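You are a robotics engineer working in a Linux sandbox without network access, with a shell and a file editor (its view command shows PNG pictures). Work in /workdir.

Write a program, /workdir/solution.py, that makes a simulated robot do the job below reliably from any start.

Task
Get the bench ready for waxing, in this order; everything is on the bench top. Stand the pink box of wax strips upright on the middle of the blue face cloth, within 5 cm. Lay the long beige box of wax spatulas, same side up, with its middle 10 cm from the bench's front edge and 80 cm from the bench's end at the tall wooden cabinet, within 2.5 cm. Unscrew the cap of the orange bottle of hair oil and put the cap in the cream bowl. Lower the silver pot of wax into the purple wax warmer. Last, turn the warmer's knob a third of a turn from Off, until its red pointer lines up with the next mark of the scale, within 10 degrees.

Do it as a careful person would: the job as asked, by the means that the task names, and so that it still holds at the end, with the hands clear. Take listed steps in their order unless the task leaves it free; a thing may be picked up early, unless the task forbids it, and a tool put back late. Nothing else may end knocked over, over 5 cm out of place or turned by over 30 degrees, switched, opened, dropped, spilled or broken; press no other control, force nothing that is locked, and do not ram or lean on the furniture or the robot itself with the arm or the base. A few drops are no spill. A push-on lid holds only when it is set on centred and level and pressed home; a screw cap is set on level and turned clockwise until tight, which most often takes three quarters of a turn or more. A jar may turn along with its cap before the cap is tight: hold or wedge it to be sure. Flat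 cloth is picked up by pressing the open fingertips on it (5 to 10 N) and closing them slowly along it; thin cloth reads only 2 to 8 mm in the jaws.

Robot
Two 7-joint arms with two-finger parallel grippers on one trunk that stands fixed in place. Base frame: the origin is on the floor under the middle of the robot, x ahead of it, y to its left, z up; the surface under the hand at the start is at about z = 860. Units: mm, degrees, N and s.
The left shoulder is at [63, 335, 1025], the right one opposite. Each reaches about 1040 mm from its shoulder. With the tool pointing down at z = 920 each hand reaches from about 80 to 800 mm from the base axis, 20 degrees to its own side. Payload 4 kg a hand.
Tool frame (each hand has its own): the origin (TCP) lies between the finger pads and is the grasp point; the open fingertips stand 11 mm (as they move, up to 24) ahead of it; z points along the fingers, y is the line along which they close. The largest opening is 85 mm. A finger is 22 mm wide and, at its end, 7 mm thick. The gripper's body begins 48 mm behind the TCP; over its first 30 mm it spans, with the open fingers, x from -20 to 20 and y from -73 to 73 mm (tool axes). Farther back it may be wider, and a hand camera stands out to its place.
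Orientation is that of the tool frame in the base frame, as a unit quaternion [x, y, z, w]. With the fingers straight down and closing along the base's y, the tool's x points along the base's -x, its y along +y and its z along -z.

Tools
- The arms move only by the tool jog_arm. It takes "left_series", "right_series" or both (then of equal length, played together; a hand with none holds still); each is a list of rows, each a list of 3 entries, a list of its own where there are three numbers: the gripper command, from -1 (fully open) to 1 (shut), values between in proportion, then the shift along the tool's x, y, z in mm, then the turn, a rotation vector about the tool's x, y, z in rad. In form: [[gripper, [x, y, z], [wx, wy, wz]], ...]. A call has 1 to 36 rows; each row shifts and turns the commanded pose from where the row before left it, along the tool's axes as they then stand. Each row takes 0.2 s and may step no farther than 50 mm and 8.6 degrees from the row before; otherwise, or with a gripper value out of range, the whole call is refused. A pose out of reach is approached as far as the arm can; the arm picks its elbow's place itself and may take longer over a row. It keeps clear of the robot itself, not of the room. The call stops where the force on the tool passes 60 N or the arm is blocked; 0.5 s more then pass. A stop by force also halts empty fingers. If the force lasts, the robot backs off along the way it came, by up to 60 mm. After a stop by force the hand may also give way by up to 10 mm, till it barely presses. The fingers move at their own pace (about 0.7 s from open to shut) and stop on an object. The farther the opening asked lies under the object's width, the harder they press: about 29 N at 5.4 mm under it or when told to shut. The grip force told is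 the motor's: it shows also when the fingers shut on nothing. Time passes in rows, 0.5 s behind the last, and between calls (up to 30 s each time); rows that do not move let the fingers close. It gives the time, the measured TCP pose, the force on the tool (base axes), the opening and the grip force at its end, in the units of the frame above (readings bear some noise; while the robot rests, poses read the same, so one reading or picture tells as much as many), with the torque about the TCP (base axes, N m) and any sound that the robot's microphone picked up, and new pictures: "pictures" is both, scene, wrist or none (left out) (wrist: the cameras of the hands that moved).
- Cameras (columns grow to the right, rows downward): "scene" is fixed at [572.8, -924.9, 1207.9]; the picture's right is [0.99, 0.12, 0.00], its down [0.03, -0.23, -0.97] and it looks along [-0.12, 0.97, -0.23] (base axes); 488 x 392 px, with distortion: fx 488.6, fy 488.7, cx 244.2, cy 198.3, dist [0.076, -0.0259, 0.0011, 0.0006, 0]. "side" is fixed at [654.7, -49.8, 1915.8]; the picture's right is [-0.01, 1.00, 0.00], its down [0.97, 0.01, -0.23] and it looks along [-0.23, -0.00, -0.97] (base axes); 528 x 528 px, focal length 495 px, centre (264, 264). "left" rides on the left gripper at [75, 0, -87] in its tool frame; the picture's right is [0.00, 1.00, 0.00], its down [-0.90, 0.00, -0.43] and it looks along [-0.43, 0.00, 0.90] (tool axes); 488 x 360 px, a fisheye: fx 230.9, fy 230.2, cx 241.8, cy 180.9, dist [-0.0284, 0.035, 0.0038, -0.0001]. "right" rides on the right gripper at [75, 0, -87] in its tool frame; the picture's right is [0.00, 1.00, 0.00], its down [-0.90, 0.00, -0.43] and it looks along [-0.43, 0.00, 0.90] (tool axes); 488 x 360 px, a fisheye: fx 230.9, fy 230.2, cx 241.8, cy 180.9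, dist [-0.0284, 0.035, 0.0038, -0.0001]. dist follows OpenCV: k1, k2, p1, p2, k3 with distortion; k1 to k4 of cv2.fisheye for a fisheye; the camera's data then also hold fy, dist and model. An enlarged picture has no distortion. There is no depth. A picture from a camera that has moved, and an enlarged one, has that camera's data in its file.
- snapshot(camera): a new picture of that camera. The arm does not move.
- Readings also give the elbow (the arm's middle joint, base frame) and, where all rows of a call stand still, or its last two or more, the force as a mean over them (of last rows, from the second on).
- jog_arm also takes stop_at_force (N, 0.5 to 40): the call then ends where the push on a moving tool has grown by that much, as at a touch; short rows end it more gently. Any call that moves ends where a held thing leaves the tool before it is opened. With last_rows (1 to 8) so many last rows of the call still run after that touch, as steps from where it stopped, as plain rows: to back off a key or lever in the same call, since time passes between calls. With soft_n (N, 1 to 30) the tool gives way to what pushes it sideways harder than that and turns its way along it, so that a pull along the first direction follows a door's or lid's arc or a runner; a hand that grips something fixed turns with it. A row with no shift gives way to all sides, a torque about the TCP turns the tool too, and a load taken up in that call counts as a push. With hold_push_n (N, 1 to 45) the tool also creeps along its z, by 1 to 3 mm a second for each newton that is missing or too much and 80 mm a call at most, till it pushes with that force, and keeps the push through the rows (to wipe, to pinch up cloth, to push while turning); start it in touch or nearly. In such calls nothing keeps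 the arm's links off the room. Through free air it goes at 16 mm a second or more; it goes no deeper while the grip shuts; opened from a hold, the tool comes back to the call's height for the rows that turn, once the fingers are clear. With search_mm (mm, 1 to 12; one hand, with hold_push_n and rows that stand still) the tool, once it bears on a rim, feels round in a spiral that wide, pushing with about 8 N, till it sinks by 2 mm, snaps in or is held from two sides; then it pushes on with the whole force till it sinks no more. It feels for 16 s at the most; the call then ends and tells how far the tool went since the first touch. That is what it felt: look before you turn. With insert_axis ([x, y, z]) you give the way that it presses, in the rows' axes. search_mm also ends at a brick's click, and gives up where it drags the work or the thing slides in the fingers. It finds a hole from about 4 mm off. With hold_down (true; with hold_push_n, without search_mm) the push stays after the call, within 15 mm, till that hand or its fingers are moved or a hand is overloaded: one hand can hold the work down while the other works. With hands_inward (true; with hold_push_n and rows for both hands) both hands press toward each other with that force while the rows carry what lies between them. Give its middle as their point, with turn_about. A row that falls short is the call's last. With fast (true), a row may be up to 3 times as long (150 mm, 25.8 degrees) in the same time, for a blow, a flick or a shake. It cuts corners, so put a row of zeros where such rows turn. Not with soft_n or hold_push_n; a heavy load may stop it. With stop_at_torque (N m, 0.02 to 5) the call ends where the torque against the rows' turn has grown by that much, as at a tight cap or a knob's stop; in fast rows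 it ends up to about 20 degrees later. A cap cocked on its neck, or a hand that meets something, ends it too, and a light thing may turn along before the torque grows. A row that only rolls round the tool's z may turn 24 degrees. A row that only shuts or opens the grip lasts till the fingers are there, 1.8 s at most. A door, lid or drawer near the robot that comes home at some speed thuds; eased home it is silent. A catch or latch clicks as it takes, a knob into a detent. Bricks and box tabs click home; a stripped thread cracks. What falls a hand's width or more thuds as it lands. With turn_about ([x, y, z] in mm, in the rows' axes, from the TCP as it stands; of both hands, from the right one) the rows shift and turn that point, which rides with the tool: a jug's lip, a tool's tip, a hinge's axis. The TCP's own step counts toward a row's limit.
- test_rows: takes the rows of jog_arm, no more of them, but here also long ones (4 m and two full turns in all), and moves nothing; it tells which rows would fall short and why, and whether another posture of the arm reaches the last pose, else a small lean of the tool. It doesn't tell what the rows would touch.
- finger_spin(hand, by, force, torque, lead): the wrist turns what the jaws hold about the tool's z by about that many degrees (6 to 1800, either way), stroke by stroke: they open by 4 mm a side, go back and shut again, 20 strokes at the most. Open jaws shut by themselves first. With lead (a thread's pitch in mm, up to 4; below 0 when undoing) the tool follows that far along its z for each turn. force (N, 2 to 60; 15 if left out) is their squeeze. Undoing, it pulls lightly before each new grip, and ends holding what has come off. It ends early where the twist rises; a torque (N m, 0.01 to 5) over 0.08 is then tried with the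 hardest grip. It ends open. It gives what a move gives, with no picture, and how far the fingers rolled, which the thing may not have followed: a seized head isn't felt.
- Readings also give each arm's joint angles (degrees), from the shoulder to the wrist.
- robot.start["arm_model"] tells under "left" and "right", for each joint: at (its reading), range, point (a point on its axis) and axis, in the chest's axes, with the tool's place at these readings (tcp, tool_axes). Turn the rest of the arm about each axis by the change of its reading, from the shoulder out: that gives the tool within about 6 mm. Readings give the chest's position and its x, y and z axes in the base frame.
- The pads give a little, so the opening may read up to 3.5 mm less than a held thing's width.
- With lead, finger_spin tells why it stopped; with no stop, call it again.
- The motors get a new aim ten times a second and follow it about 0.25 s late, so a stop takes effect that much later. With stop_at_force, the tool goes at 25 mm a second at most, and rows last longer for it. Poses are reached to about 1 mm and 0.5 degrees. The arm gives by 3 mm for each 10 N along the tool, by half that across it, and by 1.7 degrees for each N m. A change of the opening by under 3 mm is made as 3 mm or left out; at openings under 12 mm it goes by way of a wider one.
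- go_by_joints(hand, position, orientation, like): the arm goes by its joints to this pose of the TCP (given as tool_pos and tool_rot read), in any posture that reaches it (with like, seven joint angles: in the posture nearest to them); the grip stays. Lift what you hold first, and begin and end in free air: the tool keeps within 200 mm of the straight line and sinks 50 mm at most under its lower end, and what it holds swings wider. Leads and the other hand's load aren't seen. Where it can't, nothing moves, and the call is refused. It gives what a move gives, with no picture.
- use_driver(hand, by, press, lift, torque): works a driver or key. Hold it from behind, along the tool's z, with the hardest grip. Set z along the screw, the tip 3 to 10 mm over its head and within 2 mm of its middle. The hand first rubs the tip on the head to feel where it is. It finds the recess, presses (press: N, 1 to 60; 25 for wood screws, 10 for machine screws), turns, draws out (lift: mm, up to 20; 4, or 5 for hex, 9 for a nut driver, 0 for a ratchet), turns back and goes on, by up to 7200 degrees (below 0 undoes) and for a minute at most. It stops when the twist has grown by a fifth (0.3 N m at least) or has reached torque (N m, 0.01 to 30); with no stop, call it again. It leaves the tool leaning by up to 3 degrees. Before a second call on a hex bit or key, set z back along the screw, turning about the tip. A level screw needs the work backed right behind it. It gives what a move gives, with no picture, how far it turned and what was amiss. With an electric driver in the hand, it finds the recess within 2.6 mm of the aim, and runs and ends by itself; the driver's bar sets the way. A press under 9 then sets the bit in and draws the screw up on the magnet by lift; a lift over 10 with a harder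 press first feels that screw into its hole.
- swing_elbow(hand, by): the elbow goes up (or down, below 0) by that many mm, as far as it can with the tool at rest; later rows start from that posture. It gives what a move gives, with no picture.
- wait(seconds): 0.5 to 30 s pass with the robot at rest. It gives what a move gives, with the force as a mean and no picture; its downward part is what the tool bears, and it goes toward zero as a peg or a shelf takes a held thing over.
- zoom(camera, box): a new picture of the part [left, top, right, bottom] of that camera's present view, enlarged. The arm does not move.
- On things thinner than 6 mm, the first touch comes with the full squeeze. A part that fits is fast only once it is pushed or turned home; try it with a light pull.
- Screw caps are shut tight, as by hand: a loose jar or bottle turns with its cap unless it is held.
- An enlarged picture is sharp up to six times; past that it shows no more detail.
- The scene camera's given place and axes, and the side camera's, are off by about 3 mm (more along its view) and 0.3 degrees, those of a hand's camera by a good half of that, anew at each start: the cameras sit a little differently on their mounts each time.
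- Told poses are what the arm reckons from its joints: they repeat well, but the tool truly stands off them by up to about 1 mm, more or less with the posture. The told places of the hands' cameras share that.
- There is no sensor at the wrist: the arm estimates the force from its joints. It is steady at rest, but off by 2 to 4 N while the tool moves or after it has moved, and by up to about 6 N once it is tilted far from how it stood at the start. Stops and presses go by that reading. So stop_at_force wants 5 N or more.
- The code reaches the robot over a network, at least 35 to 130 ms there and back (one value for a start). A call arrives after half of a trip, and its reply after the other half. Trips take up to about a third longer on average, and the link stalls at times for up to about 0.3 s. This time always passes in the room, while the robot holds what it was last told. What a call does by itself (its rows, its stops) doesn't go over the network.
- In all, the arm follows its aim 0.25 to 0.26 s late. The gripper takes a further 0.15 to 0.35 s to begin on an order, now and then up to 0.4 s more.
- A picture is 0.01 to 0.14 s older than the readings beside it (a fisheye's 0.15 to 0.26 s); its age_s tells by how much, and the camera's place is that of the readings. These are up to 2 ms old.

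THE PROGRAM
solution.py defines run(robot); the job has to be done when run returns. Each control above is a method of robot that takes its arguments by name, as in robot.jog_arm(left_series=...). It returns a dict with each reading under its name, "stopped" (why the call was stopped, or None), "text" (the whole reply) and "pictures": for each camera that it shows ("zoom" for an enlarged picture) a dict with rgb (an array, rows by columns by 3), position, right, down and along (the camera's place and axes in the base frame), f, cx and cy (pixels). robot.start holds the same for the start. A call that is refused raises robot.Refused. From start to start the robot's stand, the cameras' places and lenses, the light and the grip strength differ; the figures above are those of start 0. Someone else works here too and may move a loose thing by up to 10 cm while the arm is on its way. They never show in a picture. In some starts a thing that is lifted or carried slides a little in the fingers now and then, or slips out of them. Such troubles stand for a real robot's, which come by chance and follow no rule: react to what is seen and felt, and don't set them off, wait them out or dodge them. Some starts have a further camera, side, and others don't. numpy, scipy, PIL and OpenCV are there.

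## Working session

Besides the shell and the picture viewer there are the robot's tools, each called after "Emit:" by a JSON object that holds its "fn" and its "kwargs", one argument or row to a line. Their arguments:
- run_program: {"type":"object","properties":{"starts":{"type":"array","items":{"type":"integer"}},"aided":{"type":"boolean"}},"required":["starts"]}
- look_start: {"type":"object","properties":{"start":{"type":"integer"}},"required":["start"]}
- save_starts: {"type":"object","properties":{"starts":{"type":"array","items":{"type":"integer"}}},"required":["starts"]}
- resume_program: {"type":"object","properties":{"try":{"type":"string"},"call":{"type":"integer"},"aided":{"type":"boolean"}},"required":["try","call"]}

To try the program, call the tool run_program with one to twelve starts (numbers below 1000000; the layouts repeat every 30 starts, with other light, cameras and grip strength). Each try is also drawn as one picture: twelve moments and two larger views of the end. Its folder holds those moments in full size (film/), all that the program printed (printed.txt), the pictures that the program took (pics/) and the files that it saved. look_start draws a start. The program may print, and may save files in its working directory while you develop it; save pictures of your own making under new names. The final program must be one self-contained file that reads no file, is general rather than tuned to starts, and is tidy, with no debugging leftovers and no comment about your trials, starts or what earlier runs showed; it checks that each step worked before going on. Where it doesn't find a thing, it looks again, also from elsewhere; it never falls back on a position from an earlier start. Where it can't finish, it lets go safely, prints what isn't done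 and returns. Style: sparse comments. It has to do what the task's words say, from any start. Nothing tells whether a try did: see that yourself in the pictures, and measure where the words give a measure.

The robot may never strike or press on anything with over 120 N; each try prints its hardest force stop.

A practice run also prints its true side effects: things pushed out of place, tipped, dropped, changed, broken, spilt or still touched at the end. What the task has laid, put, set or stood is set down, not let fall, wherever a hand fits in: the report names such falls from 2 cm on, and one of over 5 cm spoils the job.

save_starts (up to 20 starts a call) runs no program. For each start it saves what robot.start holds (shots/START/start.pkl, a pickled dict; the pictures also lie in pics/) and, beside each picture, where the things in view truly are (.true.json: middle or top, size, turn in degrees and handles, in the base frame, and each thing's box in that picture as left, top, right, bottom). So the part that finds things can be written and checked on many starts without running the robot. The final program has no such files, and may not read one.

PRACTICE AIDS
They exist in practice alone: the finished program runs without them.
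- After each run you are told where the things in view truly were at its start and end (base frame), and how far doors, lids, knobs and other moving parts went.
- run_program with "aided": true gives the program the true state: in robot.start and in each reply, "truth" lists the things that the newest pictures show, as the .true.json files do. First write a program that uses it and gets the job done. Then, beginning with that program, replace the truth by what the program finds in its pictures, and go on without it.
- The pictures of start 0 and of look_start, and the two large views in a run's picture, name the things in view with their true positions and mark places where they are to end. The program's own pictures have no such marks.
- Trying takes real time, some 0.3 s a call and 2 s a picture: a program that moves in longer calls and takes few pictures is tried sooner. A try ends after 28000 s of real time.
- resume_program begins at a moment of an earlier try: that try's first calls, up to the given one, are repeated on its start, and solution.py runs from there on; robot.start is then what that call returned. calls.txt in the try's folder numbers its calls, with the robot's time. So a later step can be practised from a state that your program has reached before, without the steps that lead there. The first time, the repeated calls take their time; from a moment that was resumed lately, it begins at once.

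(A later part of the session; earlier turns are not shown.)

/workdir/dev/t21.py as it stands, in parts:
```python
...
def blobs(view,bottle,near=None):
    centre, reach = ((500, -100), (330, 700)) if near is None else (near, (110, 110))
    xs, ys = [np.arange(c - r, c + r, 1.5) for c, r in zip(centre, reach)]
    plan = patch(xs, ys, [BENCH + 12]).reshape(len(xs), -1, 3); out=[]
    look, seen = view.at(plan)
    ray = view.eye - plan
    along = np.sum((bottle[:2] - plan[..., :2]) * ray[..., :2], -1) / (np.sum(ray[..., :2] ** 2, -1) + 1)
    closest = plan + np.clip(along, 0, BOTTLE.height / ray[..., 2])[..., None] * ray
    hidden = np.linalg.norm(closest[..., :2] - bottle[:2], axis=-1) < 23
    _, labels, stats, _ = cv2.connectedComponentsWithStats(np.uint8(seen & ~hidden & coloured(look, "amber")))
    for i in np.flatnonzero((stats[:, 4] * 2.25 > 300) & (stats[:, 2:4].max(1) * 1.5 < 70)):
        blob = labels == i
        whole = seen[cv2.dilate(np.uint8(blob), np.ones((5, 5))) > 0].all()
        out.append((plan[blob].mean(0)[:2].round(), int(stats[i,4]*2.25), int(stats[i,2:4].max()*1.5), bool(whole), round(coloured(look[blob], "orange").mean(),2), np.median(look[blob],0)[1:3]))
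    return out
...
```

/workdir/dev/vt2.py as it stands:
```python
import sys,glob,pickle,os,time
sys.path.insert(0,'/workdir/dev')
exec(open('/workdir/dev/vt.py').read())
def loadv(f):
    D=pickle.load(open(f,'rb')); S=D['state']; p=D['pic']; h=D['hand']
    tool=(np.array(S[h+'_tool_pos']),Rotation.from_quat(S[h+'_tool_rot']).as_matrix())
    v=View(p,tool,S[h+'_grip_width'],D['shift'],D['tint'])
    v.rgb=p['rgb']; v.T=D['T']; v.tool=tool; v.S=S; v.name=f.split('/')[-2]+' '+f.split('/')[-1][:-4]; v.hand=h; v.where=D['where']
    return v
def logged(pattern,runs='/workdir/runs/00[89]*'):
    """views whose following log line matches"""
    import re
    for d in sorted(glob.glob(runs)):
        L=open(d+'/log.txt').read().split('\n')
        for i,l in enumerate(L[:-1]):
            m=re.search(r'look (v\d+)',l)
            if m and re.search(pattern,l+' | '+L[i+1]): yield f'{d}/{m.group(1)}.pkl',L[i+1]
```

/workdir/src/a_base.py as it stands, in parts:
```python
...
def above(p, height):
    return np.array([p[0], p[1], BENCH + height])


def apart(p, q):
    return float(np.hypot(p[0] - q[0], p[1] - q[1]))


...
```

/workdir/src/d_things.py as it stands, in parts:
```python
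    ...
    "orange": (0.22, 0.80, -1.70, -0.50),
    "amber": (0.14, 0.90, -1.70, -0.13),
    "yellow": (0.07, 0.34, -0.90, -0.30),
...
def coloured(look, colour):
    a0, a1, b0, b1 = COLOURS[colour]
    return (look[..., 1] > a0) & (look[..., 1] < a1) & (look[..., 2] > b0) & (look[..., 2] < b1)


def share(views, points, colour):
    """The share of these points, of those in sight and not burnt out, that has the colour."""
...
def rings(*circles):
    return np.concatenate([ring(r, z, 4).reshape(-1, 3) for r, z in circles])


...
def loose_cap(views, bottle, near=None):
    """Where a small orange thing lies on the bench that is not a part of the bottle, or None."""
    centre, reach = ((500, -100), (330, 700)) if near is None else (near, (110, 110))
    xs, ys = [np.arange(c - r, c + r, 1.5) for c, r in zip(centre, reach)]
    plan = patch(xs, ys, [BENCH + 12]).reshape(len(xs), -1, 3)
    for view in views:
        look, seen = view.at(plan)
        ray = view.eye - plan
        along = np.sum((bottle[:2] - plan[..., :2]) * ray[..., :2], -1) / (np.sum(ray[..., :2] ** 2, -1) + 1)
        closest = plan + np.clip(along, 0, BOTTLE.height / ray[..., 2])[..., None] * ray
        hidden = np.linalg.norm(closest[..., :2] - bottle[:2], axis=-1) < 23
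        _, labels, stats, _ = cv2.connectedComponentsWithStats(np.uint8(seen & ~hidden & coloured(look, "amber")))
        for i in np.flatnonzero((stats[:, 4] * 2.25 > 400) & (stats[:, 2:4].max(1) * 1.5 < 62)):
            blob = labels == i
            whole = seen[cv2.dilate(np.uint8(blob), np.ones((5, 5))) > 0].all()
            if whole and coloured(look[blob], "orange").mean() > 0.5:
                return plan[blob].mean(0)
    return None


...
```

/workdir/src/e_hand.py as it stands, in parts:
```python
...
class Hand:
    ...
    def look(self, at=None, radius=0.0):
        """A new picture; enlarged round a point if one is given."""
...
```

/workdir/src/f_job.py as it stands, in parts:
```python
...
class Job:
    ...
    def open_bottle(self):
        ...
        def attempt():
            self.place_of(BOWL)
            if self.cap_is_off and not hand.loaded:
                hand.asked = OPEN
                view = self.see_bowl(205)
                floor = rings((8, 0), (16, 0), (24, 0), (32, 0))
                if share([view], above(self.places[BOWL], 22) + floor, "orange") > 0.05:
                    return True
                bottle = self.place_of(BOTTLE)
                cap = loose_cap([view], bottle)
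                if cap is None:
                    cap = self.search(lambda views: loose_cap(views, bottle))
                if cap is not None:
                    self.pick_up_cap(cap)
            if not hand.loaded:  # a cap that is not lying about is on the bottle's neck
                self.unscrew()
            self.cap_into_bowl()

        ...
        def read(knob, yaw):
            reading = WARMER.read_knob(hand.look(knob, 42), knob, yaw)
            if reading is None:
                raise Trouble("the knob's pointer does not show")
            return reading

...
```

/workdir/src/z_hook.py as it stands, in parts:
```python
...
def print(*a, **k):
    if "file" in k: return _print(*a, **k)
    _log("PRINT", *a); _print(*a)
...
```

```bash
cd /workdir && python3 - <<'E'
def rep(a,b):
    global s
    assert s.count(a)==1,(s.count(a),a); s=s.replace(a,b)
p='src/d_things.py'; s=open(p).read()
rep('''    "amber": (0.14''','''    "cap": (0.21, 0.90, -1.70, -0.15),
    "amber": (0.14''')
rep('''np.uint8(seen & ~hidden & coloured(look, "amber"))''','''np.uint8(seen & ~hidden & coloured(look, "cap"))''')
rep('''            if whole and coloured(look[blob], "orange").mean() > 0.5:''','''            if whole and (near is not None or np.median(look[blob, 1]) > 0.3):''')
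rep('''(stats[:, 4] * 2.25 > 400)''','''(stats[:, 4] * 2.25 > 300)''')
rep('''else (near, (110, 110))
    xs, ys''','''else (near, (60, 60))
    xs, ys''')
open(p,'w').write(s)
p='src/f_job.py'; s=open(p).read()
rep('''+ floor, "orange") > 0.05''','''+ floor, "cap") > 0.08''')
open(p,'w').write(s)
E
cat > dev/t22.py <<'E'
exec(open('/workdir/dev/vt2.py').read())
floor = rings((8, 0), (16, 0), (24, 0), (32, 0)); A=[];B=[]
for runs in ('/workdir/runs/00[89]*','/workdir/runs/01[012]*'):
  for f,l in logged(r'see_bowl<',runs):
    v=loadv(f)
    if 'lather bowl' not in v.T or v.S['right_grip_width']<60: continue
    b=np.array(v.T['lather bowl']['centre'],float); c=np.array(v.T['hair oil bottle cap']['centre'],float)
    (A if apart(b,c)<30 and c[2]<890 else B).append((round(share([v],above(b,22)+floor,"cap"),2),round(share([v],above(b,22)+floor,"orange"),2)))
print('in',sorted(A)); print('out',sorted(B)[-5:],len(B))
ok=miss=0
for runs in ('/workdir/runs/012_start2[234]','/workdir/runs/011_start2[02346]','/workdir/runs/010_start24'):
  for f,l in logged(r'pick_up_cap|search<attempt<open|see_bowl<attempt',runs):
    v=loadv(f); b=np.array(v.T['hair oil bottle']['centre'],float); c=np.array(v.T['hair oil bottle cap']['centre'],float)
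    near=c if v.where.startswith('pick') else None
    r=loose_cap([v],b,near)
    if r is not None and (apart(r,c)>7 or c[2]>890): print('WRONG',v.name,r,c)
    if r is None and near is not None: print('MISS',v.name)
    ok+=r is not None; miss+=r is None and c[2]<890
print(ok,miss)
E
python3 dev/t22.py | cut -c1-700
```

```text
in [(np.float64(0.17), np.float64(0.07)), (np.float64(0.28), np.float64(0.07)), (np.float64(0.28), np.float64(0.22)), (np.float64(0.31), np.float64(0.25)), (np.float64(0.32), np.float64(0.25)), (np.float64(0.33), np.float64(0.25)), (np.float64(0.33), np.float64(0.25)), (np.float64(0.33), np.float64(0.25)), (np.float64(0.34), np.float64(0.12)), (np.float64(0.34), np.float64(0.25)), (np.float64(0.34), np.float64(0.25)), (np.float64(0.34), np.float64(0.25)), (np.float64(0.34), np.float64(0.27)), (np.float64(0.34), np.float64(0.27)), (np.float64(0.34), np.float64(0.28)), (np.float64(0.34), np.float64(0.29)), (np.float64(0.34), np.float64(0.29)), (np.float64(0.35), np.float64(0.25)), (np.float64(
out [(np.float64(0.0), np.float64(0.0)), (np.float64(0.0), np.float64(0.0)), (np.float64(0.0), np.float64(0.0)), (np.float64(0.0), np.float64(0.0)), (np.float64(0.0), np.float64(0.0))] 54
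73 17
```

```bash
cd /workdir && ls && cat mk.sh && wc -l src/*.py && ./mk.sh final && wc -l solution.py
```

```text
__pycache__
dev
mk.sh
pics
runs
shots
solution.py
src
src_bak_011
start0
#!/bin/bash
cd /workdir
if [ "$1" = final ]; then cat src/[a-f]_*.py > solution.py
else cat src/[a-z]_*.py > solution.py; [ -n "$1" ] && sed -i "/^#FAULTS/r $1" solution.py; fi
python3 -m py_compile solution.py && wc -l solution.py
   66 src/a_base.py
   65 src/b_view.py
  132 src/c_shapes.py
  353 src/d_things.py
  197 src/e_hand.py
  544 src/f_job.py
   98 src/z_hook.py
 1455 total
1357 solution.py
1357 solution.py
```

```bash
cd /workdir && cat src/a_base.py src/b_view.py src/c_shapes.py
```

```text
"""Gets the bench ready for waxing. Everything is found with the two hand cameras."""
import cv2
import numpy as np
from scipy.spatial import ConvexHull
from scipy.spatial.transform import Rotation

BENCH = 860.0
CLEAR = 270.0     # height over the bench at which a hand passes over the loose things
OPEN = 85.0
POT_SEAT = 118.0  # height of the pot's rim over the bench once it stands in the warmer
KNOB_GOAL = 120.0
LEFT, RIGHT = "left", "right"
SIDE = {LEFT: 1, RIGHT: -1}
UP = np.array([0.0, 0.0, 1.0])


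class Trouble(Exception):
    """An attempt cannot go on."""


class Cramped(Trouble):
    """An arm did not get to its pose."""


class Lost(Trouble):
    """A search from all sides found nothing."""


# ---------------------------------------------------------------- geometry

def spin(axis, degrees):
    return Rotation.from_rotvec(np.asarray(axis, float) * np.radians(degrees)).as_matrix()


def toward(degrees):
    return np.array([np.cos(np.radians(degrees)), np.sin(np.radians(degrees)), 0.0])


def bearing(v):
    return np.degrees(np.arctan2(v[1], v[0]))


def wrap(angle, middle=0.0, period=360.0):
    return (angle - middle + period / 2) % period - period / 2 + middle


def above(p, height):
    return np.array([p[0], p[1], BENCH + height])


def apart(p, q):
    return float(np.hypot(p[0] - q[0], p[1] - q[1]))


def orient(roll, heading=0.0, tilt=0.0):
    """Fingers down with the camera toward `roll`, then tilted toward `heading`."""
    return spin(toward(heading - 90), tilt) @ spin(UP, roll) @ np.diag([1.0, -1.0, -1.0])


def swing_and_roll(rot):
    z = rot[:, 2]
    axis = np.array([z[1], -z[0], 0.0])
    swing = axis / (np.linalg.norm(axis) + 1e-12) * np.arccos(np.clip(-z[2], -1, 1))
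    return swing, bearing(Rotation.from_rotvec(-swing).apply(rot[:, 0]))


# ---------------------------------------------------------------- pictures

class View:
    """A hand camera's picture as log brightness and two log colour ratios, relative to the bench."""

    def __init__(self, picture, tool=None, opening=85.0, shift=None, bench_tint=None):
        self.eye = np.array(picture["position"], float) + (0 if shift is None else tool[1] @ shift)
        u, _, v = np.linalg.svd(np.array([picture["right"], picture["down"], picture["along"]], float))
        self.axes = u @ v
        self.focal = np.array([picture["f"], picture.get("fy", picture["f"])])
        self.centre = np.array([picture["cx"], picture["cy"]]) - 0.5
        self.lens = np.array(picture["dist"], float) if picture.get("model") == "fisheye" else None
        rgb = cv2.GaussianBlur(np.asarray(picture["rgb"], np.float32), (0, 0), 0.7)
        self.size = np.array(rgb.shape[1::-1])
        log = np.log(rgb + 8)
        look = np.dstack([log[..., 1], log[..., 0] - log[..., 1], log[..., 2] - log[..., 1]])
        free = np.ones(rgb.shape[:2], bool) if tool is None else self._free_of_fingers(tool, opening)
        level = np.percentile(look[free, 0], 70)
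        if bench_tint is None:
            bench_tint = np.median(look[free & (look[..., 0] > level - 0.15) & (rgb.max(2) < 250)], axis=0)[1:]
        self.bench_tint = bench_tint
        self.look = np.dstack([look - np.r_[level, bench_tint], rgb.max(2) / 255, free]).astype(np.float32)

    def _free_of_fingers(self, tool, opening):
        free = np.ones(self.size[::-1], np.uint8)
        half = opening / 2
        tip = 25 - 13 * (opening / 85) ** 2.5
        parts = []
        for s in (-1, 1):
            parts.append([(x, s * y, z) for x in (-12, 12) for y, z in
                          ((half, tip), (half + 9, tip), (half + 16, tip - 30), (half, tip - 42))])
            parts.append([(x, s * y, z) for x in (-14, 19) for y, z in
                          ((half + 3, tip - 43), (half + 20, tip - 42), (half + 33, tip - 66), (62, -72), (6, -72))])
        parts.append([(x, y, z) for x in (-20, 33) for y in (-40, 40) for z in (-66, -75)])
        for part in parts:
            corners = tool[0] + np.array(part, float) @ tool[1].T
            mix = np.linspace(0, 1, 5)[:, None, None, None]
            points = self.project((mix * corners[:, None] + (1 - mix) * corners).reshape(-1, 3))
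            cv2.fillConvexPoly(free, cv2.convexHull(np.clip(points, -3000, 3000).astype(np.int32)), 0)
        if self.lens is not None:
            rows, columns = np.indices(free.shape)
            free[np.hypot(columns - self.size[0] / 2, rows - self.size[1] / 2) > 0.505 * self.size[0]] = 0
        return free > 0

    def project(self, points):
        q = (np.asarray(points, float) - self.eye) @ self.axes.T
        if self.lens is None:
            return q[..., :2] / np.maximum(q[..., 2:], 1.0) * self.focal + self.centre
        r = np.hypot(q[..., 0], q[..., 1]) + 1e-9
        angle = np.minimum(np.arctan2(r, q[..., 2]), 1.6)
        bent = angle * np.polyval(np.r_[self.lens[::-1], 1], angle ** 2)
        return q[..., :2] * (bent / r)[..., None] * self.focal + self.centre

    def pixels(self, uv):
        """The three channels and the exposure at these pixels, and whether each is in sight."""
        flat = uv.reshape(-1, 2).astype(np.float32)
        padded = np.resize(flat, (len(flat) // 1000 + 1, 1000, 2))
        values = cv2.remap(self.look, padded, None, cv2.INTER_LINEAR).reshape(-1, 5)[:len(flat)]
        values = values.reshape(*uv.shape[:-1], 5)
        return values[..., :4], values[..., 4] > 0.99

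    def at(self, points):
        return self.pixels(self.project(points))


# ---------------------------------------------------------------- shapes
# A pose is (x, y, z, yaw, pitch, roll) of the middle of a thing's top. An outline is a list of
# (short pieces of edge, tint): the tint says how the picture changes on crossing the edge from
# its right to its left, seen from the camera; ANY takes every kind of change.

ANY, DARK = (0, 0, 0), (-1, 0, 0)
ORANGE, YELLOW, PURPLE, BLUE = (0, 1, -1), (0, 0.5, -1.5), (0, 1, 2), (0, -3, 1.5)


def pose_at(p, height, yaw=0.0):
    return np.r_[above(p, height), yaw, 0.0, 0.0]


def turn_of(pose):
    return Rotation.from_euler("ZYX", pose[3:], degrees=True).as_matrix()


def placed(points, pose):
    return np.asarray(points, float) @ turn_of(pose).T + pose[:3]


def line(p, q, piece=16.0):
    p, q = np.array(p, float), np.array(q, float)
    count = max(1, round(np.linalg.norm(q - p) / piece))
    return p + ((np.arange(count * 6) + 0.5) / (count * 6)).reshape(count, 6, 1) * (q - p)


def ring(radius, z, count=20):
    angle = (np.arange(count * 6) + 0.5).reshape(count, 6) * np.pi / (3 * count)
    return np.stack([radius * np.cos(angle), radius * np.sin(angle), np.full(angle.shape, float(z))], -1)


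def silhouette(profile, eye, count=20):
    """The outline of a convex turned shape, given as (radius, z) pairs."""
    points = np.concatenate([ring(r, z, 10).reshape(-1, 3) for r, z in profile])
    ahead = points.mean(0) - eye
    right = np.cross(ahead, [0.01, 0.02, 1])
    right /= np.linalg.norm(right)
    up = np.cross(right, ahead) / np.linalg.norm(ahead)
    depth = np.maximum((points - eye) @ ahead / (ahead @ ahead), 0.1)
    flat = np.stack([(points - eye) @ right, (points - eye) @ up], -1) / depth[:, None]
    hull = ConvexHull(flat).vertices
    hull = np.r_[hull, hull[0]]
    length = np.r_[0, np.cumsum(np.linalg.norm(np.diff(flat[hull], axis=0), axis=1))]
    steps = np.linspace(0, length[-1], count * 6, endpoint=False)
    return np.stack([np.interp(steps, length, points[hull, k]) for k in range(3)], -1).reshape(count, 6, 3)


def inside(pieces, radius, eye):
    """Those pieces below an opening at z = 0 that show through it."""
    middle = pieces.mean(1)
    crossing = middle + (eye - middle) * (middle[:, 2:] / (middle[:, 2:] - max(eye[2], 1.0)))
    return pieces[np.linalg.norm(crossing[:, :2], axis=1) < radius - 1.5]


def block(low, high, eye, piece=16.0):
    """The edges of a block that the camera sees."""
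    ends = np.array([low, high], float)
    shows = np.array([eye < ends[0], eye > ends[1]])
    pieces = []
    for k, m, n in ((0, 1, 2), (1, 2, 0), (2, 0, 1)):
        for i, j in np.ndindex(2, 2):
            if shows[i, m] or shows[j, n]:
                edge = ends.copy()
                edge[:, m], edge[:, n] = ends[i, m], ends[j, n]
                pieces.append(line(*edge, piece))
    return np.concatenate(pieces)


def loop(corners, piece=16.0):
    return np.concatenate([line(p, q, piece) for p, q in zip(corners, corners[1:] + corners[:1])])


def fit(views, outline, pose, span, rounds=(1.0, 0.35, 0.12)):
    """Moves the pose within `span` until the outline lies on edges.

    Gives the pose and the mean strength, 0 to 1, of the edges in sight."""
    pose, span = np.array(pose, float), np.array(span, float)
    free = np.flatnonzero(span)
    dice = np.random.default_rng(0)
    strength = 0.0
    for shrink in rounds:
        tables, slopes, total = [], [], 0
        for view in views:
            parts = outline((view.eye - pose[:3]) @ turn_of(pose))
            points = np.concatenate([p for p, _ in parts])
            tints = np.concatenate([np.tile(t, (len(p), 1)) for p, t in parts]).astype(np.float32)
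            uv = view.project(placed(points, pose))
            along = np.gradient(uv, axis=1)
            normal = along[..., ::-1] * [1, -1] / (np.linalg.norm(along, axis=-1, keepdims=True) + 1e-9)
            slope = np.stack([((view.project(placed(points, pose + 0.1 * shrink * span * np.eye(6)[i])) - uv)
                               * normal).sum(-1).mean(-1) * 10 for i in free], -1)
            scale = max(1.0, np.median(np.linalg.norm(slope, axis=1)) / 8)
            shifts = np.arange(-104, 105) * 0.25 * scale
            values, seen = view.pixels(uv[:, :, None] + normal[:, :, None] * shifts[:, None])
            seen = (seen[:, :, 8:] & seen[:, :, :-8]).mean(1) > 0.9
            change = (values[:, :, 8:, :3] - values[:, :, :-8, :3]).mean(1)
            edge = np.where(tints.any(1)[:, None], np.maximum((change * tints[:, None]).sum(-1), 0),
                            np.linalg.norm(change * np.float32([1, 3, 3]), axis=-1))
            table = np.where(seen, edge / (edge + 0.08), 0.3)
            keep = seen[:, 100]
            tables.append(table[keep])
            slopes.append(slope[keep] / (0.25 * scale))
            total += len(points)
        table, slope = np.concatenate(tables), np.concatenate(slopes)
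        if len(table) < max(6, 0.2 * total / len(views)):
            return pose, 0.0
        best = np.zeros(len(free))
        for width, count in ((1.0, 1500 * len(free)), (0.25, 1000), (0.07, 500)):
            tries = np.vstack([best, best + width * dice.uniform(-1, 1, (count, len(free)))])
            where = np.clip(np.rint(tries @ slope.T).astype(int) + 100, 0, 200)
            scores = table[np.arange(len(table)), where].mean(1)
            winner = (scores - 0.004 * shrink * np.abs(tries).sum(1)).argmax()
            best, strength = tries[winner], scores[winner]
        pose[free] += best * shrink * span[free]
    return pose, float(strength)


def finger_outline(eye):
    corners = np.array([(11, 49.5, -26), (11, 42.5, -26), (11, 49.5, 9.6), (11, 42.5, 9.6), (-11, 42.5, 9.6),
                        (-11, 42.5, -26)])
    return [(line(corners[i] * (1, s, 1), corners[j] * (1, s, 1), 4.0), ANY)
            for s in (-1, 1) for i, j in ((0, 1), (0, 2), (2, 3), (3, 4), (4, 5))]


def camera_shift(picture, tool):
    """How far a hand camera stands off its told place, in tool axes, from the fully open fingers."""
    told = np.r_[tool[0], Rotation.from_matrix(tool[1]).as_euler("ZYX", degrees=True)]
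    seen, strength = fit([View(picture)], finger_outline, told, [6, 6, 7, 0, 0, 0])
    return (told - seen)[:3] @ tool[1] if strength > 0.7 else np.zeros(3)
```

```bash
cd /workdir && cat src/d_things.py
```

```text
# ---------------------------------------------------------------- things

# Ranges of log(red / green) and log(blue / green), the bench being (0, 0).
COLOURS = {
    "pink": (-0.03, 0.25, 0.015, 0.18),
    "beige": (-0.04, 0.16, -0.22, -0.015),
    "blue": (-0.42, -0.11, 0.05, 0.26),
    "orange": (0.22, 0.80, -1.70, -0.50),
    "cap": (0.21, 0.90, -1.70, -0.15),
    "amber": (0.14, 0.90, -1.70, -0.13),
    "yellow": (0.07, 0.34, -0.90, -0.30),
    "purple": (0.08, 0.48, 0.17, 0.70),
    "white": (-0.08, 0.16, -0.10, 0.20),
    "bench": (-0.12, 0.09, -0.12, 0.15),
}


def coloured(look, colour):
    a0, a1, b0, b1 = COLOURS[colour]
    return (look[..., 1] > a0) & (look[..., 1] < a1) & (look[..., 2] > b0) & (look[..., 2] < b1)


def share(views, points, colour):
    """The share of these points, of those in sight and not burnt out, that has the colour."""
    hits = count = 0
    for view in views:
        look, seen = view.at(points)
        usable = seen & (look[..., 3] < 0.985)
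        burnt = (seen & ~usable).sum()
        hits += (coloured(look, colour) & usable).sum() + 0.12 * burnt
        count += usable.sum() + 0.2 * burnt
    return hits / max(count, 0.1 * np.size(points) / 3)


def patch(*axes):
    return np.stack(np.meshgrid(*axes, indexing="ij"), -1).reshape(-1, 3).astype(float)


def rings(*circles):
    return np.concatenate([ring(r, z, 4).reshape(-1, 3) for r, z in circles])


def weights(region):
    return region / max(region.sum(), 1)


class Thing:
    """`clues` and `pattern` find likely places in a plan view at the height of the top;
    `outline` and `likeness` settle the pose and judge it."""

    yaws, step, size, tries, span, farthest = [0.0], 3.0, 80, 3, (9, 9, 0, 0, 0, 0), 830

    def clues(self, look, seen):
        return [np.where(seen, coloured(look, self.colour), 0.3)]

    def candidates(self, view, centre, reach):
        offsets = [np.arange(-r - self.size, r + self.size, self.step) for r in reach]
        plan = patch(centre[0] + offsets[0], centre[1] + offsets[1], [BENCH + self.height])
        plan = plan.reshape(len(offsets[0]), -1, 3)
        clues = [np.float32(clue) for clue in self.clues(*view.at(plan))]
        edge = int(self.size / self.step)
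        x, y = np.mgrid[-edge:edge + 1, -edge:edge + 1] * self.step
        scores = []
        for yaw in self.yaws:
            c, s, _ = toward(yaw)
            kernels = self.pattern(c * x + s * y, c * y - s * x)
            scores.append(sum(cv2.filter2D(clue, -1, np.float32(k)) for clue, k in zip(clues, kernels)))
        scores = np.array(scores)[:, edge:-edge, edge:-edge]
        plan, best, poses = plan[edge:-edge, edge:-edge], scores.max(0), []
        for _ in range(self.tries):
            i = np.unravel_index(best.argmax(), best.shape)
            poses.append(pose_at(plan[i], self.height, self.yaws[scores[:, i[0], i[1]].argmax()]))
            best[np.linalg.norm(plan - plan[i], axis=-1) < max(15, 0.35 * self.size)] = -9
        return poses

    def judge(self, views, pose, span=None):
        pose, strength = fit(views, self.outline, pose, self.span if span is None else span)
        return pose, strength * self.likeness(views, pose)

    def find(self, views, near, vacant):
        """The vacant pose that fits best, near a given one or anywhere in reach; None if none fits well."""
        centre, reach = ((560, 0), (400, 700)) if near is None else (near, (130, 130))
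        poses = [pose for view in views for pose in self.candidates(view, centre, reach)]
        if near is not None:
            poses.append(pose_at(near, self.height, near[3]))
        results = [self.judge(views, pose) for pose in poses if apart(pose, (0, 0)) < self.farthest]
        pose, score = max((r for r in results if vacant(r[0])), key=lambda r: r[1], default=(None, 0.0))
        return pose if score > (0.5 if near is None else 0.33) else None


class Carton(Thing):
    """A box with a line of print along the middle of its top."""

    yaws, step, span, tries = np.arange(0.0, 180, 6), 2.0, (7, 7, 0, 7, 0, 0), 6

    def __init__(self, name, colour, length, width, height, label, bite, lift):
        self.name, self.colour, self.length, self.width, self.height = name, colour, length, width, height
        self.label = np.array(label) / 2
        self.size, self.girth = length / 2 + 6, (length / 2 - width / 3, width / 2)
        self.bite, self.lift = bite, lift

    def clues(self, look, seen):
        ink = cv2.morphologyEx(np.ascontiguousarray(look[..., 0]), cv2.MORPH_BLACKHAT, np.ones((9, 9), np.uint8))
        return [np.where(seen, np.minimum(ink, 0.25), 0.04),
                seen * (coloured(look, self.colour) + 4 * np.clip(look[..., 0] + 0.8, -0.5, 0))]

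    def pattern(self, x, y):
        band = (abs(x) < self.label[0]) & (abs(y) < self.label[1])
        margin = (abs(x) < self.length / 2 - 2) & (abs(y) < self.width / 2 - 3)
        margin &= (abs(x) > self.label[0] + 3) | (abs(y) > self.label[1] + 3)
        return [weights(band) - 1.5 * weights(margin), 0.05 * weights(margin)]

    def outline(self, eye):
        x, y = self.label
        half = np.array([self.length / 2, self.width / 2, 0])
        return [(block(-half - self.height * UP, half, eye, self.width / 2.5), ANY),
                (loop([(x, y, 0), (-x, y, 0), (-x, -y, 0), (x, -y, 0)], 25.0), DARK)]

    def likeness(self, views, pose):
        x, y = self.label
        end = (x + self.length / 2) / 2
        along = np.r_[np.linspace(-x, x, 72), np.linspace(-1.5, 1.5, 12) + end, np.linspace(-1.5, 1.5, 12) - end]
        across = np.r_[np.linspace(-0.7, 0.7, 5) * y, np.array([-1, 1]) * (y + self.width / 2) / 2]
        top = placed(patch(along, across, [0]), pose).reshape(8, 12, 7, 3)
        marks = []
        for view in views:
            look, seen = view.at(top)
            shade, grain = look[..., 0].mean(1), np.abs(np.diff(look[..., 0], axis=1)).mean(1)
            ink = np.maximum(shade[:, 5:].min(1) - shade[:, :5].mean(1), grain[:, :5].mean(1) - grain[:, 5:].max(1))
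            right = np.clip(np.r_[ink[:6] / 0.15, 1.5 - ink[6:] / 0.12], 0, 1)
            marks += list(right[seen.all((1, 2))])
        sides = patch(np.linspace(-0.45, 0.45, 9) * self.length, np.array([-0.35, 0.35]) * self.width,
                      np.linspace(-0.9, 0, 5) * self.height)
        colour = share(views, placed(sides, pose), self.colour)
        return (sum(marks) / max(len(marks), 4)) ** 2 * min(1, 0.3 + 1.4 * colour)


class Cloth(Thing):
    name, colour, height, half = "face cloth", "blue", 4, 152
    yaws, step, size, tries, span = np.arange(0.0, 90, 7.5), 6.0, 240, 2, (20, 20, 0, 6, 0, 0)

    def pattern(self, x, y):
        out = np.maximum(abs(x), abs(y)) - self.half
        return [weights(out < 0) - 0.5 * weights((out > 4) & (out < 24))]

    def outline(self, eye):
        h = self.half
        return [(loop([(h, h, 0), (-h, h, 0), (-h, -h, 0), (h, -h, 0)], 30.0), BLUE)]

    def likeness(self, views, pose):
        spread = np.linspace(-0.9, 0.9, 12) * self.half
        return share(views, placed(patch(spread, spread, [0]), pose), self.colour)


class Bottle(Thing):
    name, colour, height, tries, span = "bottle", "amber", 165, 5, (14, 14, 0, 0, 0, 0)
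    girth = 0, 19

    def candidates(self, view, centre, reach):
        """Places where an upright line runs through orange."""
        plan = patch(*[c + np.arange(-r, r, 4.0) for c, r in zip(centre, reach)], [BENCH])
        score = 0
        for height, weight in [(h, 1) for h in np.linspace(10, 160, 11)] + [(185, -2), (205, -2), (-45, -2)]:
            look, seen = view.at(plan + height * UP)
            score = score + weight * np.where(seen, coloured(look, self.colour), 0.3)
        score = cv2.GaussianBlur(score.reshape(len(np.unique(plan[:, 0])), -1), (0, 0), 2.5).ravel()
        poses = []
        for _ in range(self.tries):
            poses.append(pose_at(plan[score.argmax()], self.height))
            score[np.linalg.norm(plan[:, :2] - poses[-1][:2], axis=1) < 12] = -9
        return poses

    def outline(self, eye):
        body = silhouette([(16.5, -165), (18.4, -160), (18.4, -55), (16.5, -42), (13, -30)], eye, 24)
        cap = silhouette([(14, -20), (14, -1), (13, 0)], eye, 12)
        return [(body, ORANGE), (cap, ORANGE)] + [(ring(13.5, 0, 10), ANY)] * bool(eye[2] > 10)

    def likeness(self, views, pose):
        body = share(views, placed(rings(*[(8, z) for z in range(-150, -9, 20)]), pose), self.colour)
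        return body * (0.5 + 0.5 * share(views, placed(rings((6, -12), (6, -40)), pose), "orange"))


class Bowl(Thing):
    name, colour, height, radius = "bowl", "beige", 46, 46.7
    step, size, tries, span, girth = 2.0, 64, 6, (8, 8, 0, 0, 0, 0), (0, 48)

    def clues(self, look, seen):
        change = np.gradient(look[..., :3] * [1, 3, 3], axis=(0, 1))
        xx, xy, yy = [(change[i] * change[j]).sum(-1) for i, j in ((0, 0), (0, 1), (1, 1))]
        scale = seen / (xx + yy + 0.001)
        return [(xx - yy) * scale, 2 * xy * scale, seen & coloured(look, self.colour)]

    def pattern(self, x, y):
        r, angle = np.hypot(x, y), 2 * np.arctan2(y, x)
        rim = weights(abs(r - self.radius) < 3)
        return [rim * np.cos(angle), rim * np.sin(angle), 0.4 * weights(r < 42) - 0.2 * weights(abs(r - 57) < 5)]

    def outline(self, eye):
        return [(silhouette([(23, -46), (42, -25), (self.radius, -3)], eye), ANY), (ring(self.radius - 0.5, -1), ANY)]

    def likeness(self, views, pose):
        mouth = placed(rings((12, 0), (24, 0), (34, 0), (41, 0)), pose)
        return share(views, mouth, self.colour) + min(0.3, share(views, mouth, "orange"))


class Pot(Thing):
    name, colour, height, radius, size = "wax pot", "yellow", 58, 47.7, 72
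    girth = 0, 55

    def pattern(self, x, y):
        r = np.hypot(x, y)
        return [weights(r < 46) - weights((r > 52) & (r < 70))]

    def outline(self, eye):
        return [(ring(self.radius, 0.5, 24), YELLOW), (inside(ring(45.4, -18.7), self.radius, eye), ANY)]

    def likeness(self, views, pose):
        around = share(views, placed(rings((58, 0), (66, 0)), pose), self.colour)
        return share(views, placed(rings((12, 0), (26, 0), (38, 0)), pose), self.colour) * (1 - around)

    def handle(self, views, pose):
        """The bearing of the black handle, or None if it does not show."""
        bearings = np.arange(0.0, 360, 3)
        points = pose[:3] + np.array([[r * toward(b) - 3 * UP for r in (58, 65, 72, 79)] for b in bearings])
        best, where = 0.5, None
        for view in views:
            look, seen = view.at(points)
            shade = np.where(seen, np.where(look[..., 2] > -0.25, look[..., 0], 0), np.nan).mean(1)
            dip = np.nan_to_num(np.fmax(np.roll(shade, 5), np.roll(shade, -5)) - shade) * (shade < -0.9)
            dip = (dip + np.roll(dip, 1) + np.roll(dip, -1)) / 3
            if dip.max() > best:
                best, where = dip.max(), bearings[dip.argmax()]
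        return where


class Warmer(Thing):
    """Its x axis runs along the knob's axis, from the panel to the back."""

    name, colour, height, well = "wax warmer", "purple", 102, 55.5
    step, size, tries, span, girth, farthest = 3.0, 100, 6, (12, 12, 0, 10, 0, 0), (15, 82), 1000
    knob = np.array([-94.0, 0.0, -67.0])

    def clues(self, look, seen):
        purple = seen & coloured(look, self.colour)
        return [purple, np.clip(look[..., 0], -1.6, -0.5) * seen]

    def pattern(self, x, y):
        r = np.hypot(x, y)
        rim = weights((r > 58) & (r < 70))
        return [rim - 0.8 * weights((r > 78) & (r < 96)), 0.7 * (rim - weights((r > 42) & (r < 53)))]

    def judge(self, views, pose, span=None):
        front = [view for view in views if self.shows_panel((view.eye - pose[:3]) @ turn_of(pose))]
        if front and span is None:
            yaws = np.arange(-60.0, 61, 5)
            marks = [self.panel(front, np.r_[pose[:3], yaw, 0, 0]) - abs(yaw - pose[3]) / 500 for yaw in yaws]
            pose = np.r_[pose[:3], yaws[np.argmax(marks)], 0, 0]
        return super().judge(views, pose, np.multiply(self.span if span is None else span, [1, 1, 1, bool(front), 1, 1]))

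    @staticmethod
    def shows_panel(eye):
        return np.hypot(eye[0], eye[1]) > 150

    def panel(self, views, pose):
        def wall(ys):
            return placed(patch([-82], ys, [-38, -50, -62]), pose)
        return share(views, wall(np.linspace(-30, 30, 7)), "white") + share(views, wall([-45, 45]), self.colour)

    def outline(self, eye):
        parts = [(silhouette([(76, -101), (79, -82), (78, -50), (74, -7), (68, 0)], eye, 26), PURPLE)]
        if eye[2] > 20:
            parts += [(ring(self.well, 0), ANY), (inside(ring(53.8, -42), self.well, eye), ANY)]
        if self.shows_panel(eye):
            parts += [(block((-86, -35.5, -98), (-77, 35.5, -33), eye), ANY)]
        return parts

    def likeness(self, views, pose):
        return share(views, placed(rings((65, -5), (69, -14)), pose), self.colour)

    def read_knob(self, view, knob, yaw):
        """The knob's middle and its pointer's angle, clockwise from upright; None if it does not show."""
        axis, right = toward(yaw), toward(yaw - 90)
        rise, side = np.mgrid[-80:81, -80:81] * 0.25
        look, seen = view.at(knob - 6 * axis + side[..., None] * right + rise[..., None] * UP)
        dial = seen & (np.hypot(rise, side) < 18)
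        if dial.mean() < 0.3:
            return None
        red = (look[..., 1] - np.median(look[dial, 1])) * dial
        peak = np.percentile(red[dial], 99.5)
        _, labels, stats, _ = cv2.connectedComponentsWithStats(np.uint8(red > peak / 2))
        if peak < 0.15 or not 10 < stats[1:, 4].max() / 16 < 40:
            return None
        pointer = labels == 1 + stats[1:, 4].argmax()
        spots = np.c_[rise[pointer], side[pointer]]
        middle = spots.mean(0)
        way = np.linalg.svd(spots - middle, full_matrices=False)[2][0]
        way *= np.sign(way @ middle)
        hub = middle - 6.9 * way
        return knob + hub[0] * UP + hub[1] * right, wrap(bearing(way), 120)


def loose_cap(views, bottle, near=None):
    """Where a small orange thing lies on the bench that is not a part of the bottle, or None."""
    centre, reach = ((500, -100), (330, 700)) if near is None else (near, (60, 60))
    xs, ys = [np.arange(c - r, c + r, 1.5) for c, r in zip(centre, reach)]
    plan = patch(xs, ys, [BENCH + 12]).reshape(len(xs), -1, 3)
    for view in views:
        look, seen = view.at(plan)
        ray = view.eye - plan
        along = np.sum((bottle[:2] - plan[..., :2]) * ray[..., :2], -1) / (np.sum(ray[..., :2] ** 2, -1) + 1)
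        closest = plan + np.clip(along, 0, BOTTLE.height / ray[..., 2])[..., None] * ray
        hidden = np.linalg.norm(closest[..., :2] - bottle[:2], axis=-1) < 23
        _, labels, stats, _ = cv2.connectedComponentsWithStats(np.uint8(seen & ~hidden & coloured(look, "cap")))
        for i in np.flatnonzero((stats[:, 4] * 2.25 > 300) & (stats[:, 2:4].max(1) * 1.5 < 62)):
            blob = labels == i
            whole = seen[cv2.dilate(np.uint8(blob), np.ones((5, 5))) > 0].all()
            if whole and (near is not None or np.median(look[blob, 1]) > 0.3):
                return plan[blob].mean(0)
    return None


def bench_edge(views, outward, slack, depths, stretch):
    """The longest straight line, within `slack` degrees, where the bench gives way to something darker.

    Gives its outward bearing and its distance from the robot's axis that way, or None."""
    plan = patch(np.arange(*depths, 2.0), np.arange(*stretch, 4.0), [BENCH]) @ spin(UP, outward).T
    plan = plan.reshape(-1, len(np.arange(*stretch, 4.0)), 3)
    spots = []
    for view in views:
        look, seen = view.at(plan)
        shade = look[..., 0]
        bench = seen & coloured(look, "bench") & (shade > -0.9)
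        inner = np.all([np.roll(bench, k, 0) for k in range(3, 14)], 0)
        outer = np.roll(seen & (look[..., 1] > -0.1) & (shade < np.roll(shade, 8, 0) - 0.15), -5, 0)
        light = np.exp(shade)
        drop = np.roll(light, 1, 0) - np.roll(light, -1, 0)
        crest = (drop >= np.roll(drop, 1, 0)) & (drop > np.roll(drop, -1, 0)) & (drop > 0.05)
        spots.append(plan[13:-5][(inner & outer & crest)[13:-5]])
    spots = np.concatenate(spots)
    best = 0, None, None
    for angle in outward + np.arange(-slack, slack + 0.1, 0.25):
        depth = np.sort(spots @ toward(angle))
        if len(depth):
            count = np.searchsorted(depth, depth + 5) - np.arange(len(depth))
            best = max(best, (count.max(), angle, np.median(depth[count.argmax():][:count.max()])), key=lambda b: b[0])
    return best[1:] if best[0] >= 22 * len(views) ** 0.5 else None


STRIPS = Carton("box of wax strips", "pink", 90, 30, 150, (74, 8.5), bite=24, lift=46)
SPATULAS = Carton("box of wax spatulas", "beige", 155, 45, 50, (126, 12), bite=15, lift=24)
CLOTH, BOTTLE, BOWL, POT, WARMER = Cloth(), Bottle(), Bowl(), Pot(), Warmer()
```

```bash
cd /workdir && cat src/e_hand.py
```

```text
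# ---------------------------------------------------------------- hands

class Hand:
    """One arm with its gripper and camera. Both hands share the latest readings."""

    def __init__(self, robot, readings, name):
        self.robot, self.readings, self.name = robot, readings, name
        self.model = robot.start["arm_model"][name]
        self.shoulder = np.add(readings["chest position"], self.model["point"][1])
        self.asked = OPEN
        self.loaded = False
        self.rest = None  # where the load can be set down, if not right below
        picture = robot.start["pictures"][name]
        self.first = View(picture), self.pose
        self.shift = camera_shift(picture, self.pose) if self.opening > OPEN - 1 else np.zeros(3)
        self.bench_tint = None

    @property
    def pose(self):
        return (np.array(self.readings[self.name + "_tool_pos"], float),
                Rotation.from_quat(self.readings[self.name + "_tool_rot"]).as_matrix())

    @property
    def opening(self):
        return self.readings[self.name + "_grip_width"]

    @property
    def squeeze(self):
        return self.readings[self.name + "_finger_force"]

    def holds(self, width):
        return self.opening > self.asked + 1.2 and abs(self.opening - width) < 5

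    def look(self, at=None, radius=0.0):
        """A new picture; enlarged round a point if one is given."""
        position, rot = self.pose
        picture = None
        if at is not None:
            view, (position0, rot0) = self.first
            point = position0 + rot0 @ rot.T @ (at[:3] - position)
            middle, half = view.project(point), radius / np.linalg.norm(point - view.eye) * view.focal[0]
            low, high = np.clip([middle - half, middle + half], 0, view.size).astype(int).tolist()
            if min(high[0] - low[0], high[1] - low[1]) > 20:
                picture = self.robot.zoom(camera=self.name, box=low + high)["pictures"]["zoom"]
        if picture is None:
            picture = self.robot.snapshot(camera=self.name)["pictures"][self.name]
        view = View(picture, (position, rot), self.opening, self.shift, self.bench_tint)
        self.bench_tint = view.bench_tint
        return view

    def _wound_roll(self):
        """The present roll with its full turns, followed from an unwound posture."""
        unwound = np.array([0.0, 10, 0, 90, 0, 80, 0])
        roll = 0.0
        for joints in np.linspace(unwound, self.readings[self.name + "_joint angles"], 25):
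            rot = np.eye(3)
            for axis, change in zip(self.model["axis"], joints - self.model["at"]):
                rot = rot @ spin(axis, change)
            roll = wrap(swing_and_roll(rot @ np.array(self.model["tool_axes"]).T)[1], roll)
        return roll

    def _row(self, start, end):
        return [1 - 2 * self.asked / OPEN, (start[1].T @ (end[0] - start[0])).tolist(),
                Rotation.from_matrix(start[1].T @ end[1]).as_rotvec().tolist()]

    def _jog(self, rows, **options):
        try:
            reply = self.robot.jog_arm(**{self.name + "_series": rows}, **options)
        except self.robot.Refused as refusal:
            raise Trouble(f"the {self.name} arm refused a move: {refusal}")
        self.readings.update(reply)
        return reply["stopped"]

    def follow(self, poses, guard=None):
        """Goes through the poses. With a guard force, tells whether it got there untouched."""
        for i in range(0, len(poses), 36):
            stretch = [self.pose] + poses[i:i + 36]
            stopped = self._jog([self._row(*pair) for pair in zip(stretch, stretch[1:])],
                                **({"stop_at_force": guard} if guard else {}))
            if stopped and "left the tool" in stopped:
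                self.loaded = False
                raise Trouble("it slipped out of the fingers")
            if stopped and guard:
                return False
            if stopped:
                raise Trouble(f"the {self.name} arm was stopped: {stopped}")
        position, rot = self.pose
        if np.linalg.norm(position - poses[-1][0]) > (16 if guard else 10) or np.trace(rot.T @ poses[-1][1]) < 2.99:
            raise Cramped(f"the {self.name} arm fell short")
        return True

    def move(self, goal, rot=None, speed=200.0, guard=None):
        """A straight move that keeps the wrist within its winding."""
        start, rot0 = self.pose
        goal = np.array(goal, float)
        swing0, roll0 = swing_and_roll(rot0)
        swing1, roll1 = swing_and_roll(rot0 if rot is None else rot)
        roll0 = wrap(roll0, self._wound_roll())
        roll1 = roll0 if rot is None else wrap(roll1, self.outward(goal) - 20 * SIDE[self.name])
        turn = abs(roll1 - roll0) + np.degrees(np.linalg.norm(swing1 - swing0))
        count = int(max(np.linalg.norm(goal - start) / (25 if guard else speed), turn / 40) / 0.2) + 1
        steps = np.cumsum(np.r_[0.5, np.ones(count - 1), 0.5]) / count
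        return self.follow([(start + k * (goal - start),
                             Rotation.from_rotvec(swing0 + k * (swing1 - swing0)).as_matrix()
                             @ orient(roll0 + k * (roll1 - roll0))) for k in steps], guard)

    def shift_by(self, step, **options):
        return self.move(self.pose[0] + step, **options)

    def outward(self, point):
        return bearing(point - self.shoulder)

    def rise(self):
        position = self.pose[0]
        goal = above(position, max(CLEAR, position[2] - BENCH))
        try:
            self.move(goal)
        except Cramped:
            if self.loaded or self.pose[0][2] < BENCH + 120:
                raise
            self.move(goal, orient(self.outward(goal), self.outward(goal), 30))

    def travel(self, goal, rot):
        """Up, over everything and down again, unless the goal lies straight below or ahead."""
        position, rot0 = self.pose
        ahead = np.linalg.norm(np.cross(goal - position, rot[:, 2]))
        if min(apart(position, goal), ahead) > 40 or np.trace(rot0.T @ rot) < 2.9:
            if position[2] < BENCH + CLEAR - 10:
                self.rise()
            if goal[2] < BENCH + CLEAR - 10:
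                self.move(*self.leaned(above(goal, CLEAR), rot, above(goal, CLEAR)))
        self.move(goal, rot)

    def grip(self, width):
        self.asked = width
        self._jog([self._row(self.pose, self.pose)])

    def take(self, rest=None):
        self.loaded, self.rest = True, rest

    def reaches(self, position, rot):
        """Whether neither the elbow nor the wrist would have to bend too far."""
        upper, fore, hand = np.linalg.norm(np.diff([*self.model["point"][1::2], self.model["tcp"]], axis=0), axis=1)
        arm = position - hand * rot[:, 2] - self.shoulder
        length = np.linalg.norm(arm)
        if not 0.4 < length / (upper + fore) < 0.98:
            return False
        bend = np.arccos(arm @ rot[:, 2] / length) - np.arccos((fore ** 2 + length ** 2 - upper ** 2) / (2 * fore * length))
        return np.degrees(bend) < 113

    def leaned(self, position, rot, pivot):
        """The pose, leaned about the pivot toward the shoulder if the arm needs that to reach it."""
        for lean in range(0, 31, 5):
            turn = spin(toward(self.outward(position) - 90), lean)
            if self.reaches(pivot + turn @ (position - pivot), turn @ rot):
                return pivot + turn @ (position - pivot), turn @ rot
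        return position, rot

    def lookout(self, x=300, y=300):
        self.asked = OPEN
        self.travel(np.array([x, y * SIDE[self.name], BENCH + 340]), orient(0, 0, 32))

    def park(self):
        """To the lookout on its own side, and there into an unwound posture."""
        try:
            self.lookout()
        except Cramped:
            pass
        joints = self.readings[self.name + "_joint angles"]
        if max(abs(joints[0]), abs(joints[2])) > 55:
            position, rot = self.pose
            try:
                self.readings.update(self.robot.go_by_joints(
                    hand=self.name, position=position.tolist(),
                    orientation=Rotation.from_matrix(rot).as_quat().tolist(), like=[10, -30, 0, 105, 5, 75, -10]))
            except self.robot.Refused:
                pass

    def let_go(self):
        """Sets down whatever is held, opens and draws the fingers out."""
        if self.loaded and self.opening > self.asked + 1.2:
            try:
                if self.rest is not None and apart(self.pose[0], self.rest[0]) > 15:
                    self.travel(self.rest[0] + 30 * UP, self.rest[1])
                self.move(above(self.pose[0], 26), guard=6)
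            except Trouble:
                pass
        self.loaded = False
        if self.opening > self.asked + 1.2:
            self.grip(OPEN if self.opening > 33 else self.opening + 14)
        position, rot = self.pose
        if position[2] < BENCH + CLEAR - 80 and self.reaches(position - 60 * rot[:, 2], rot):
            self.shift_by(-60 * rot[:, 2], speed=80)
        self.asked = OPEN
        self.rise()
```

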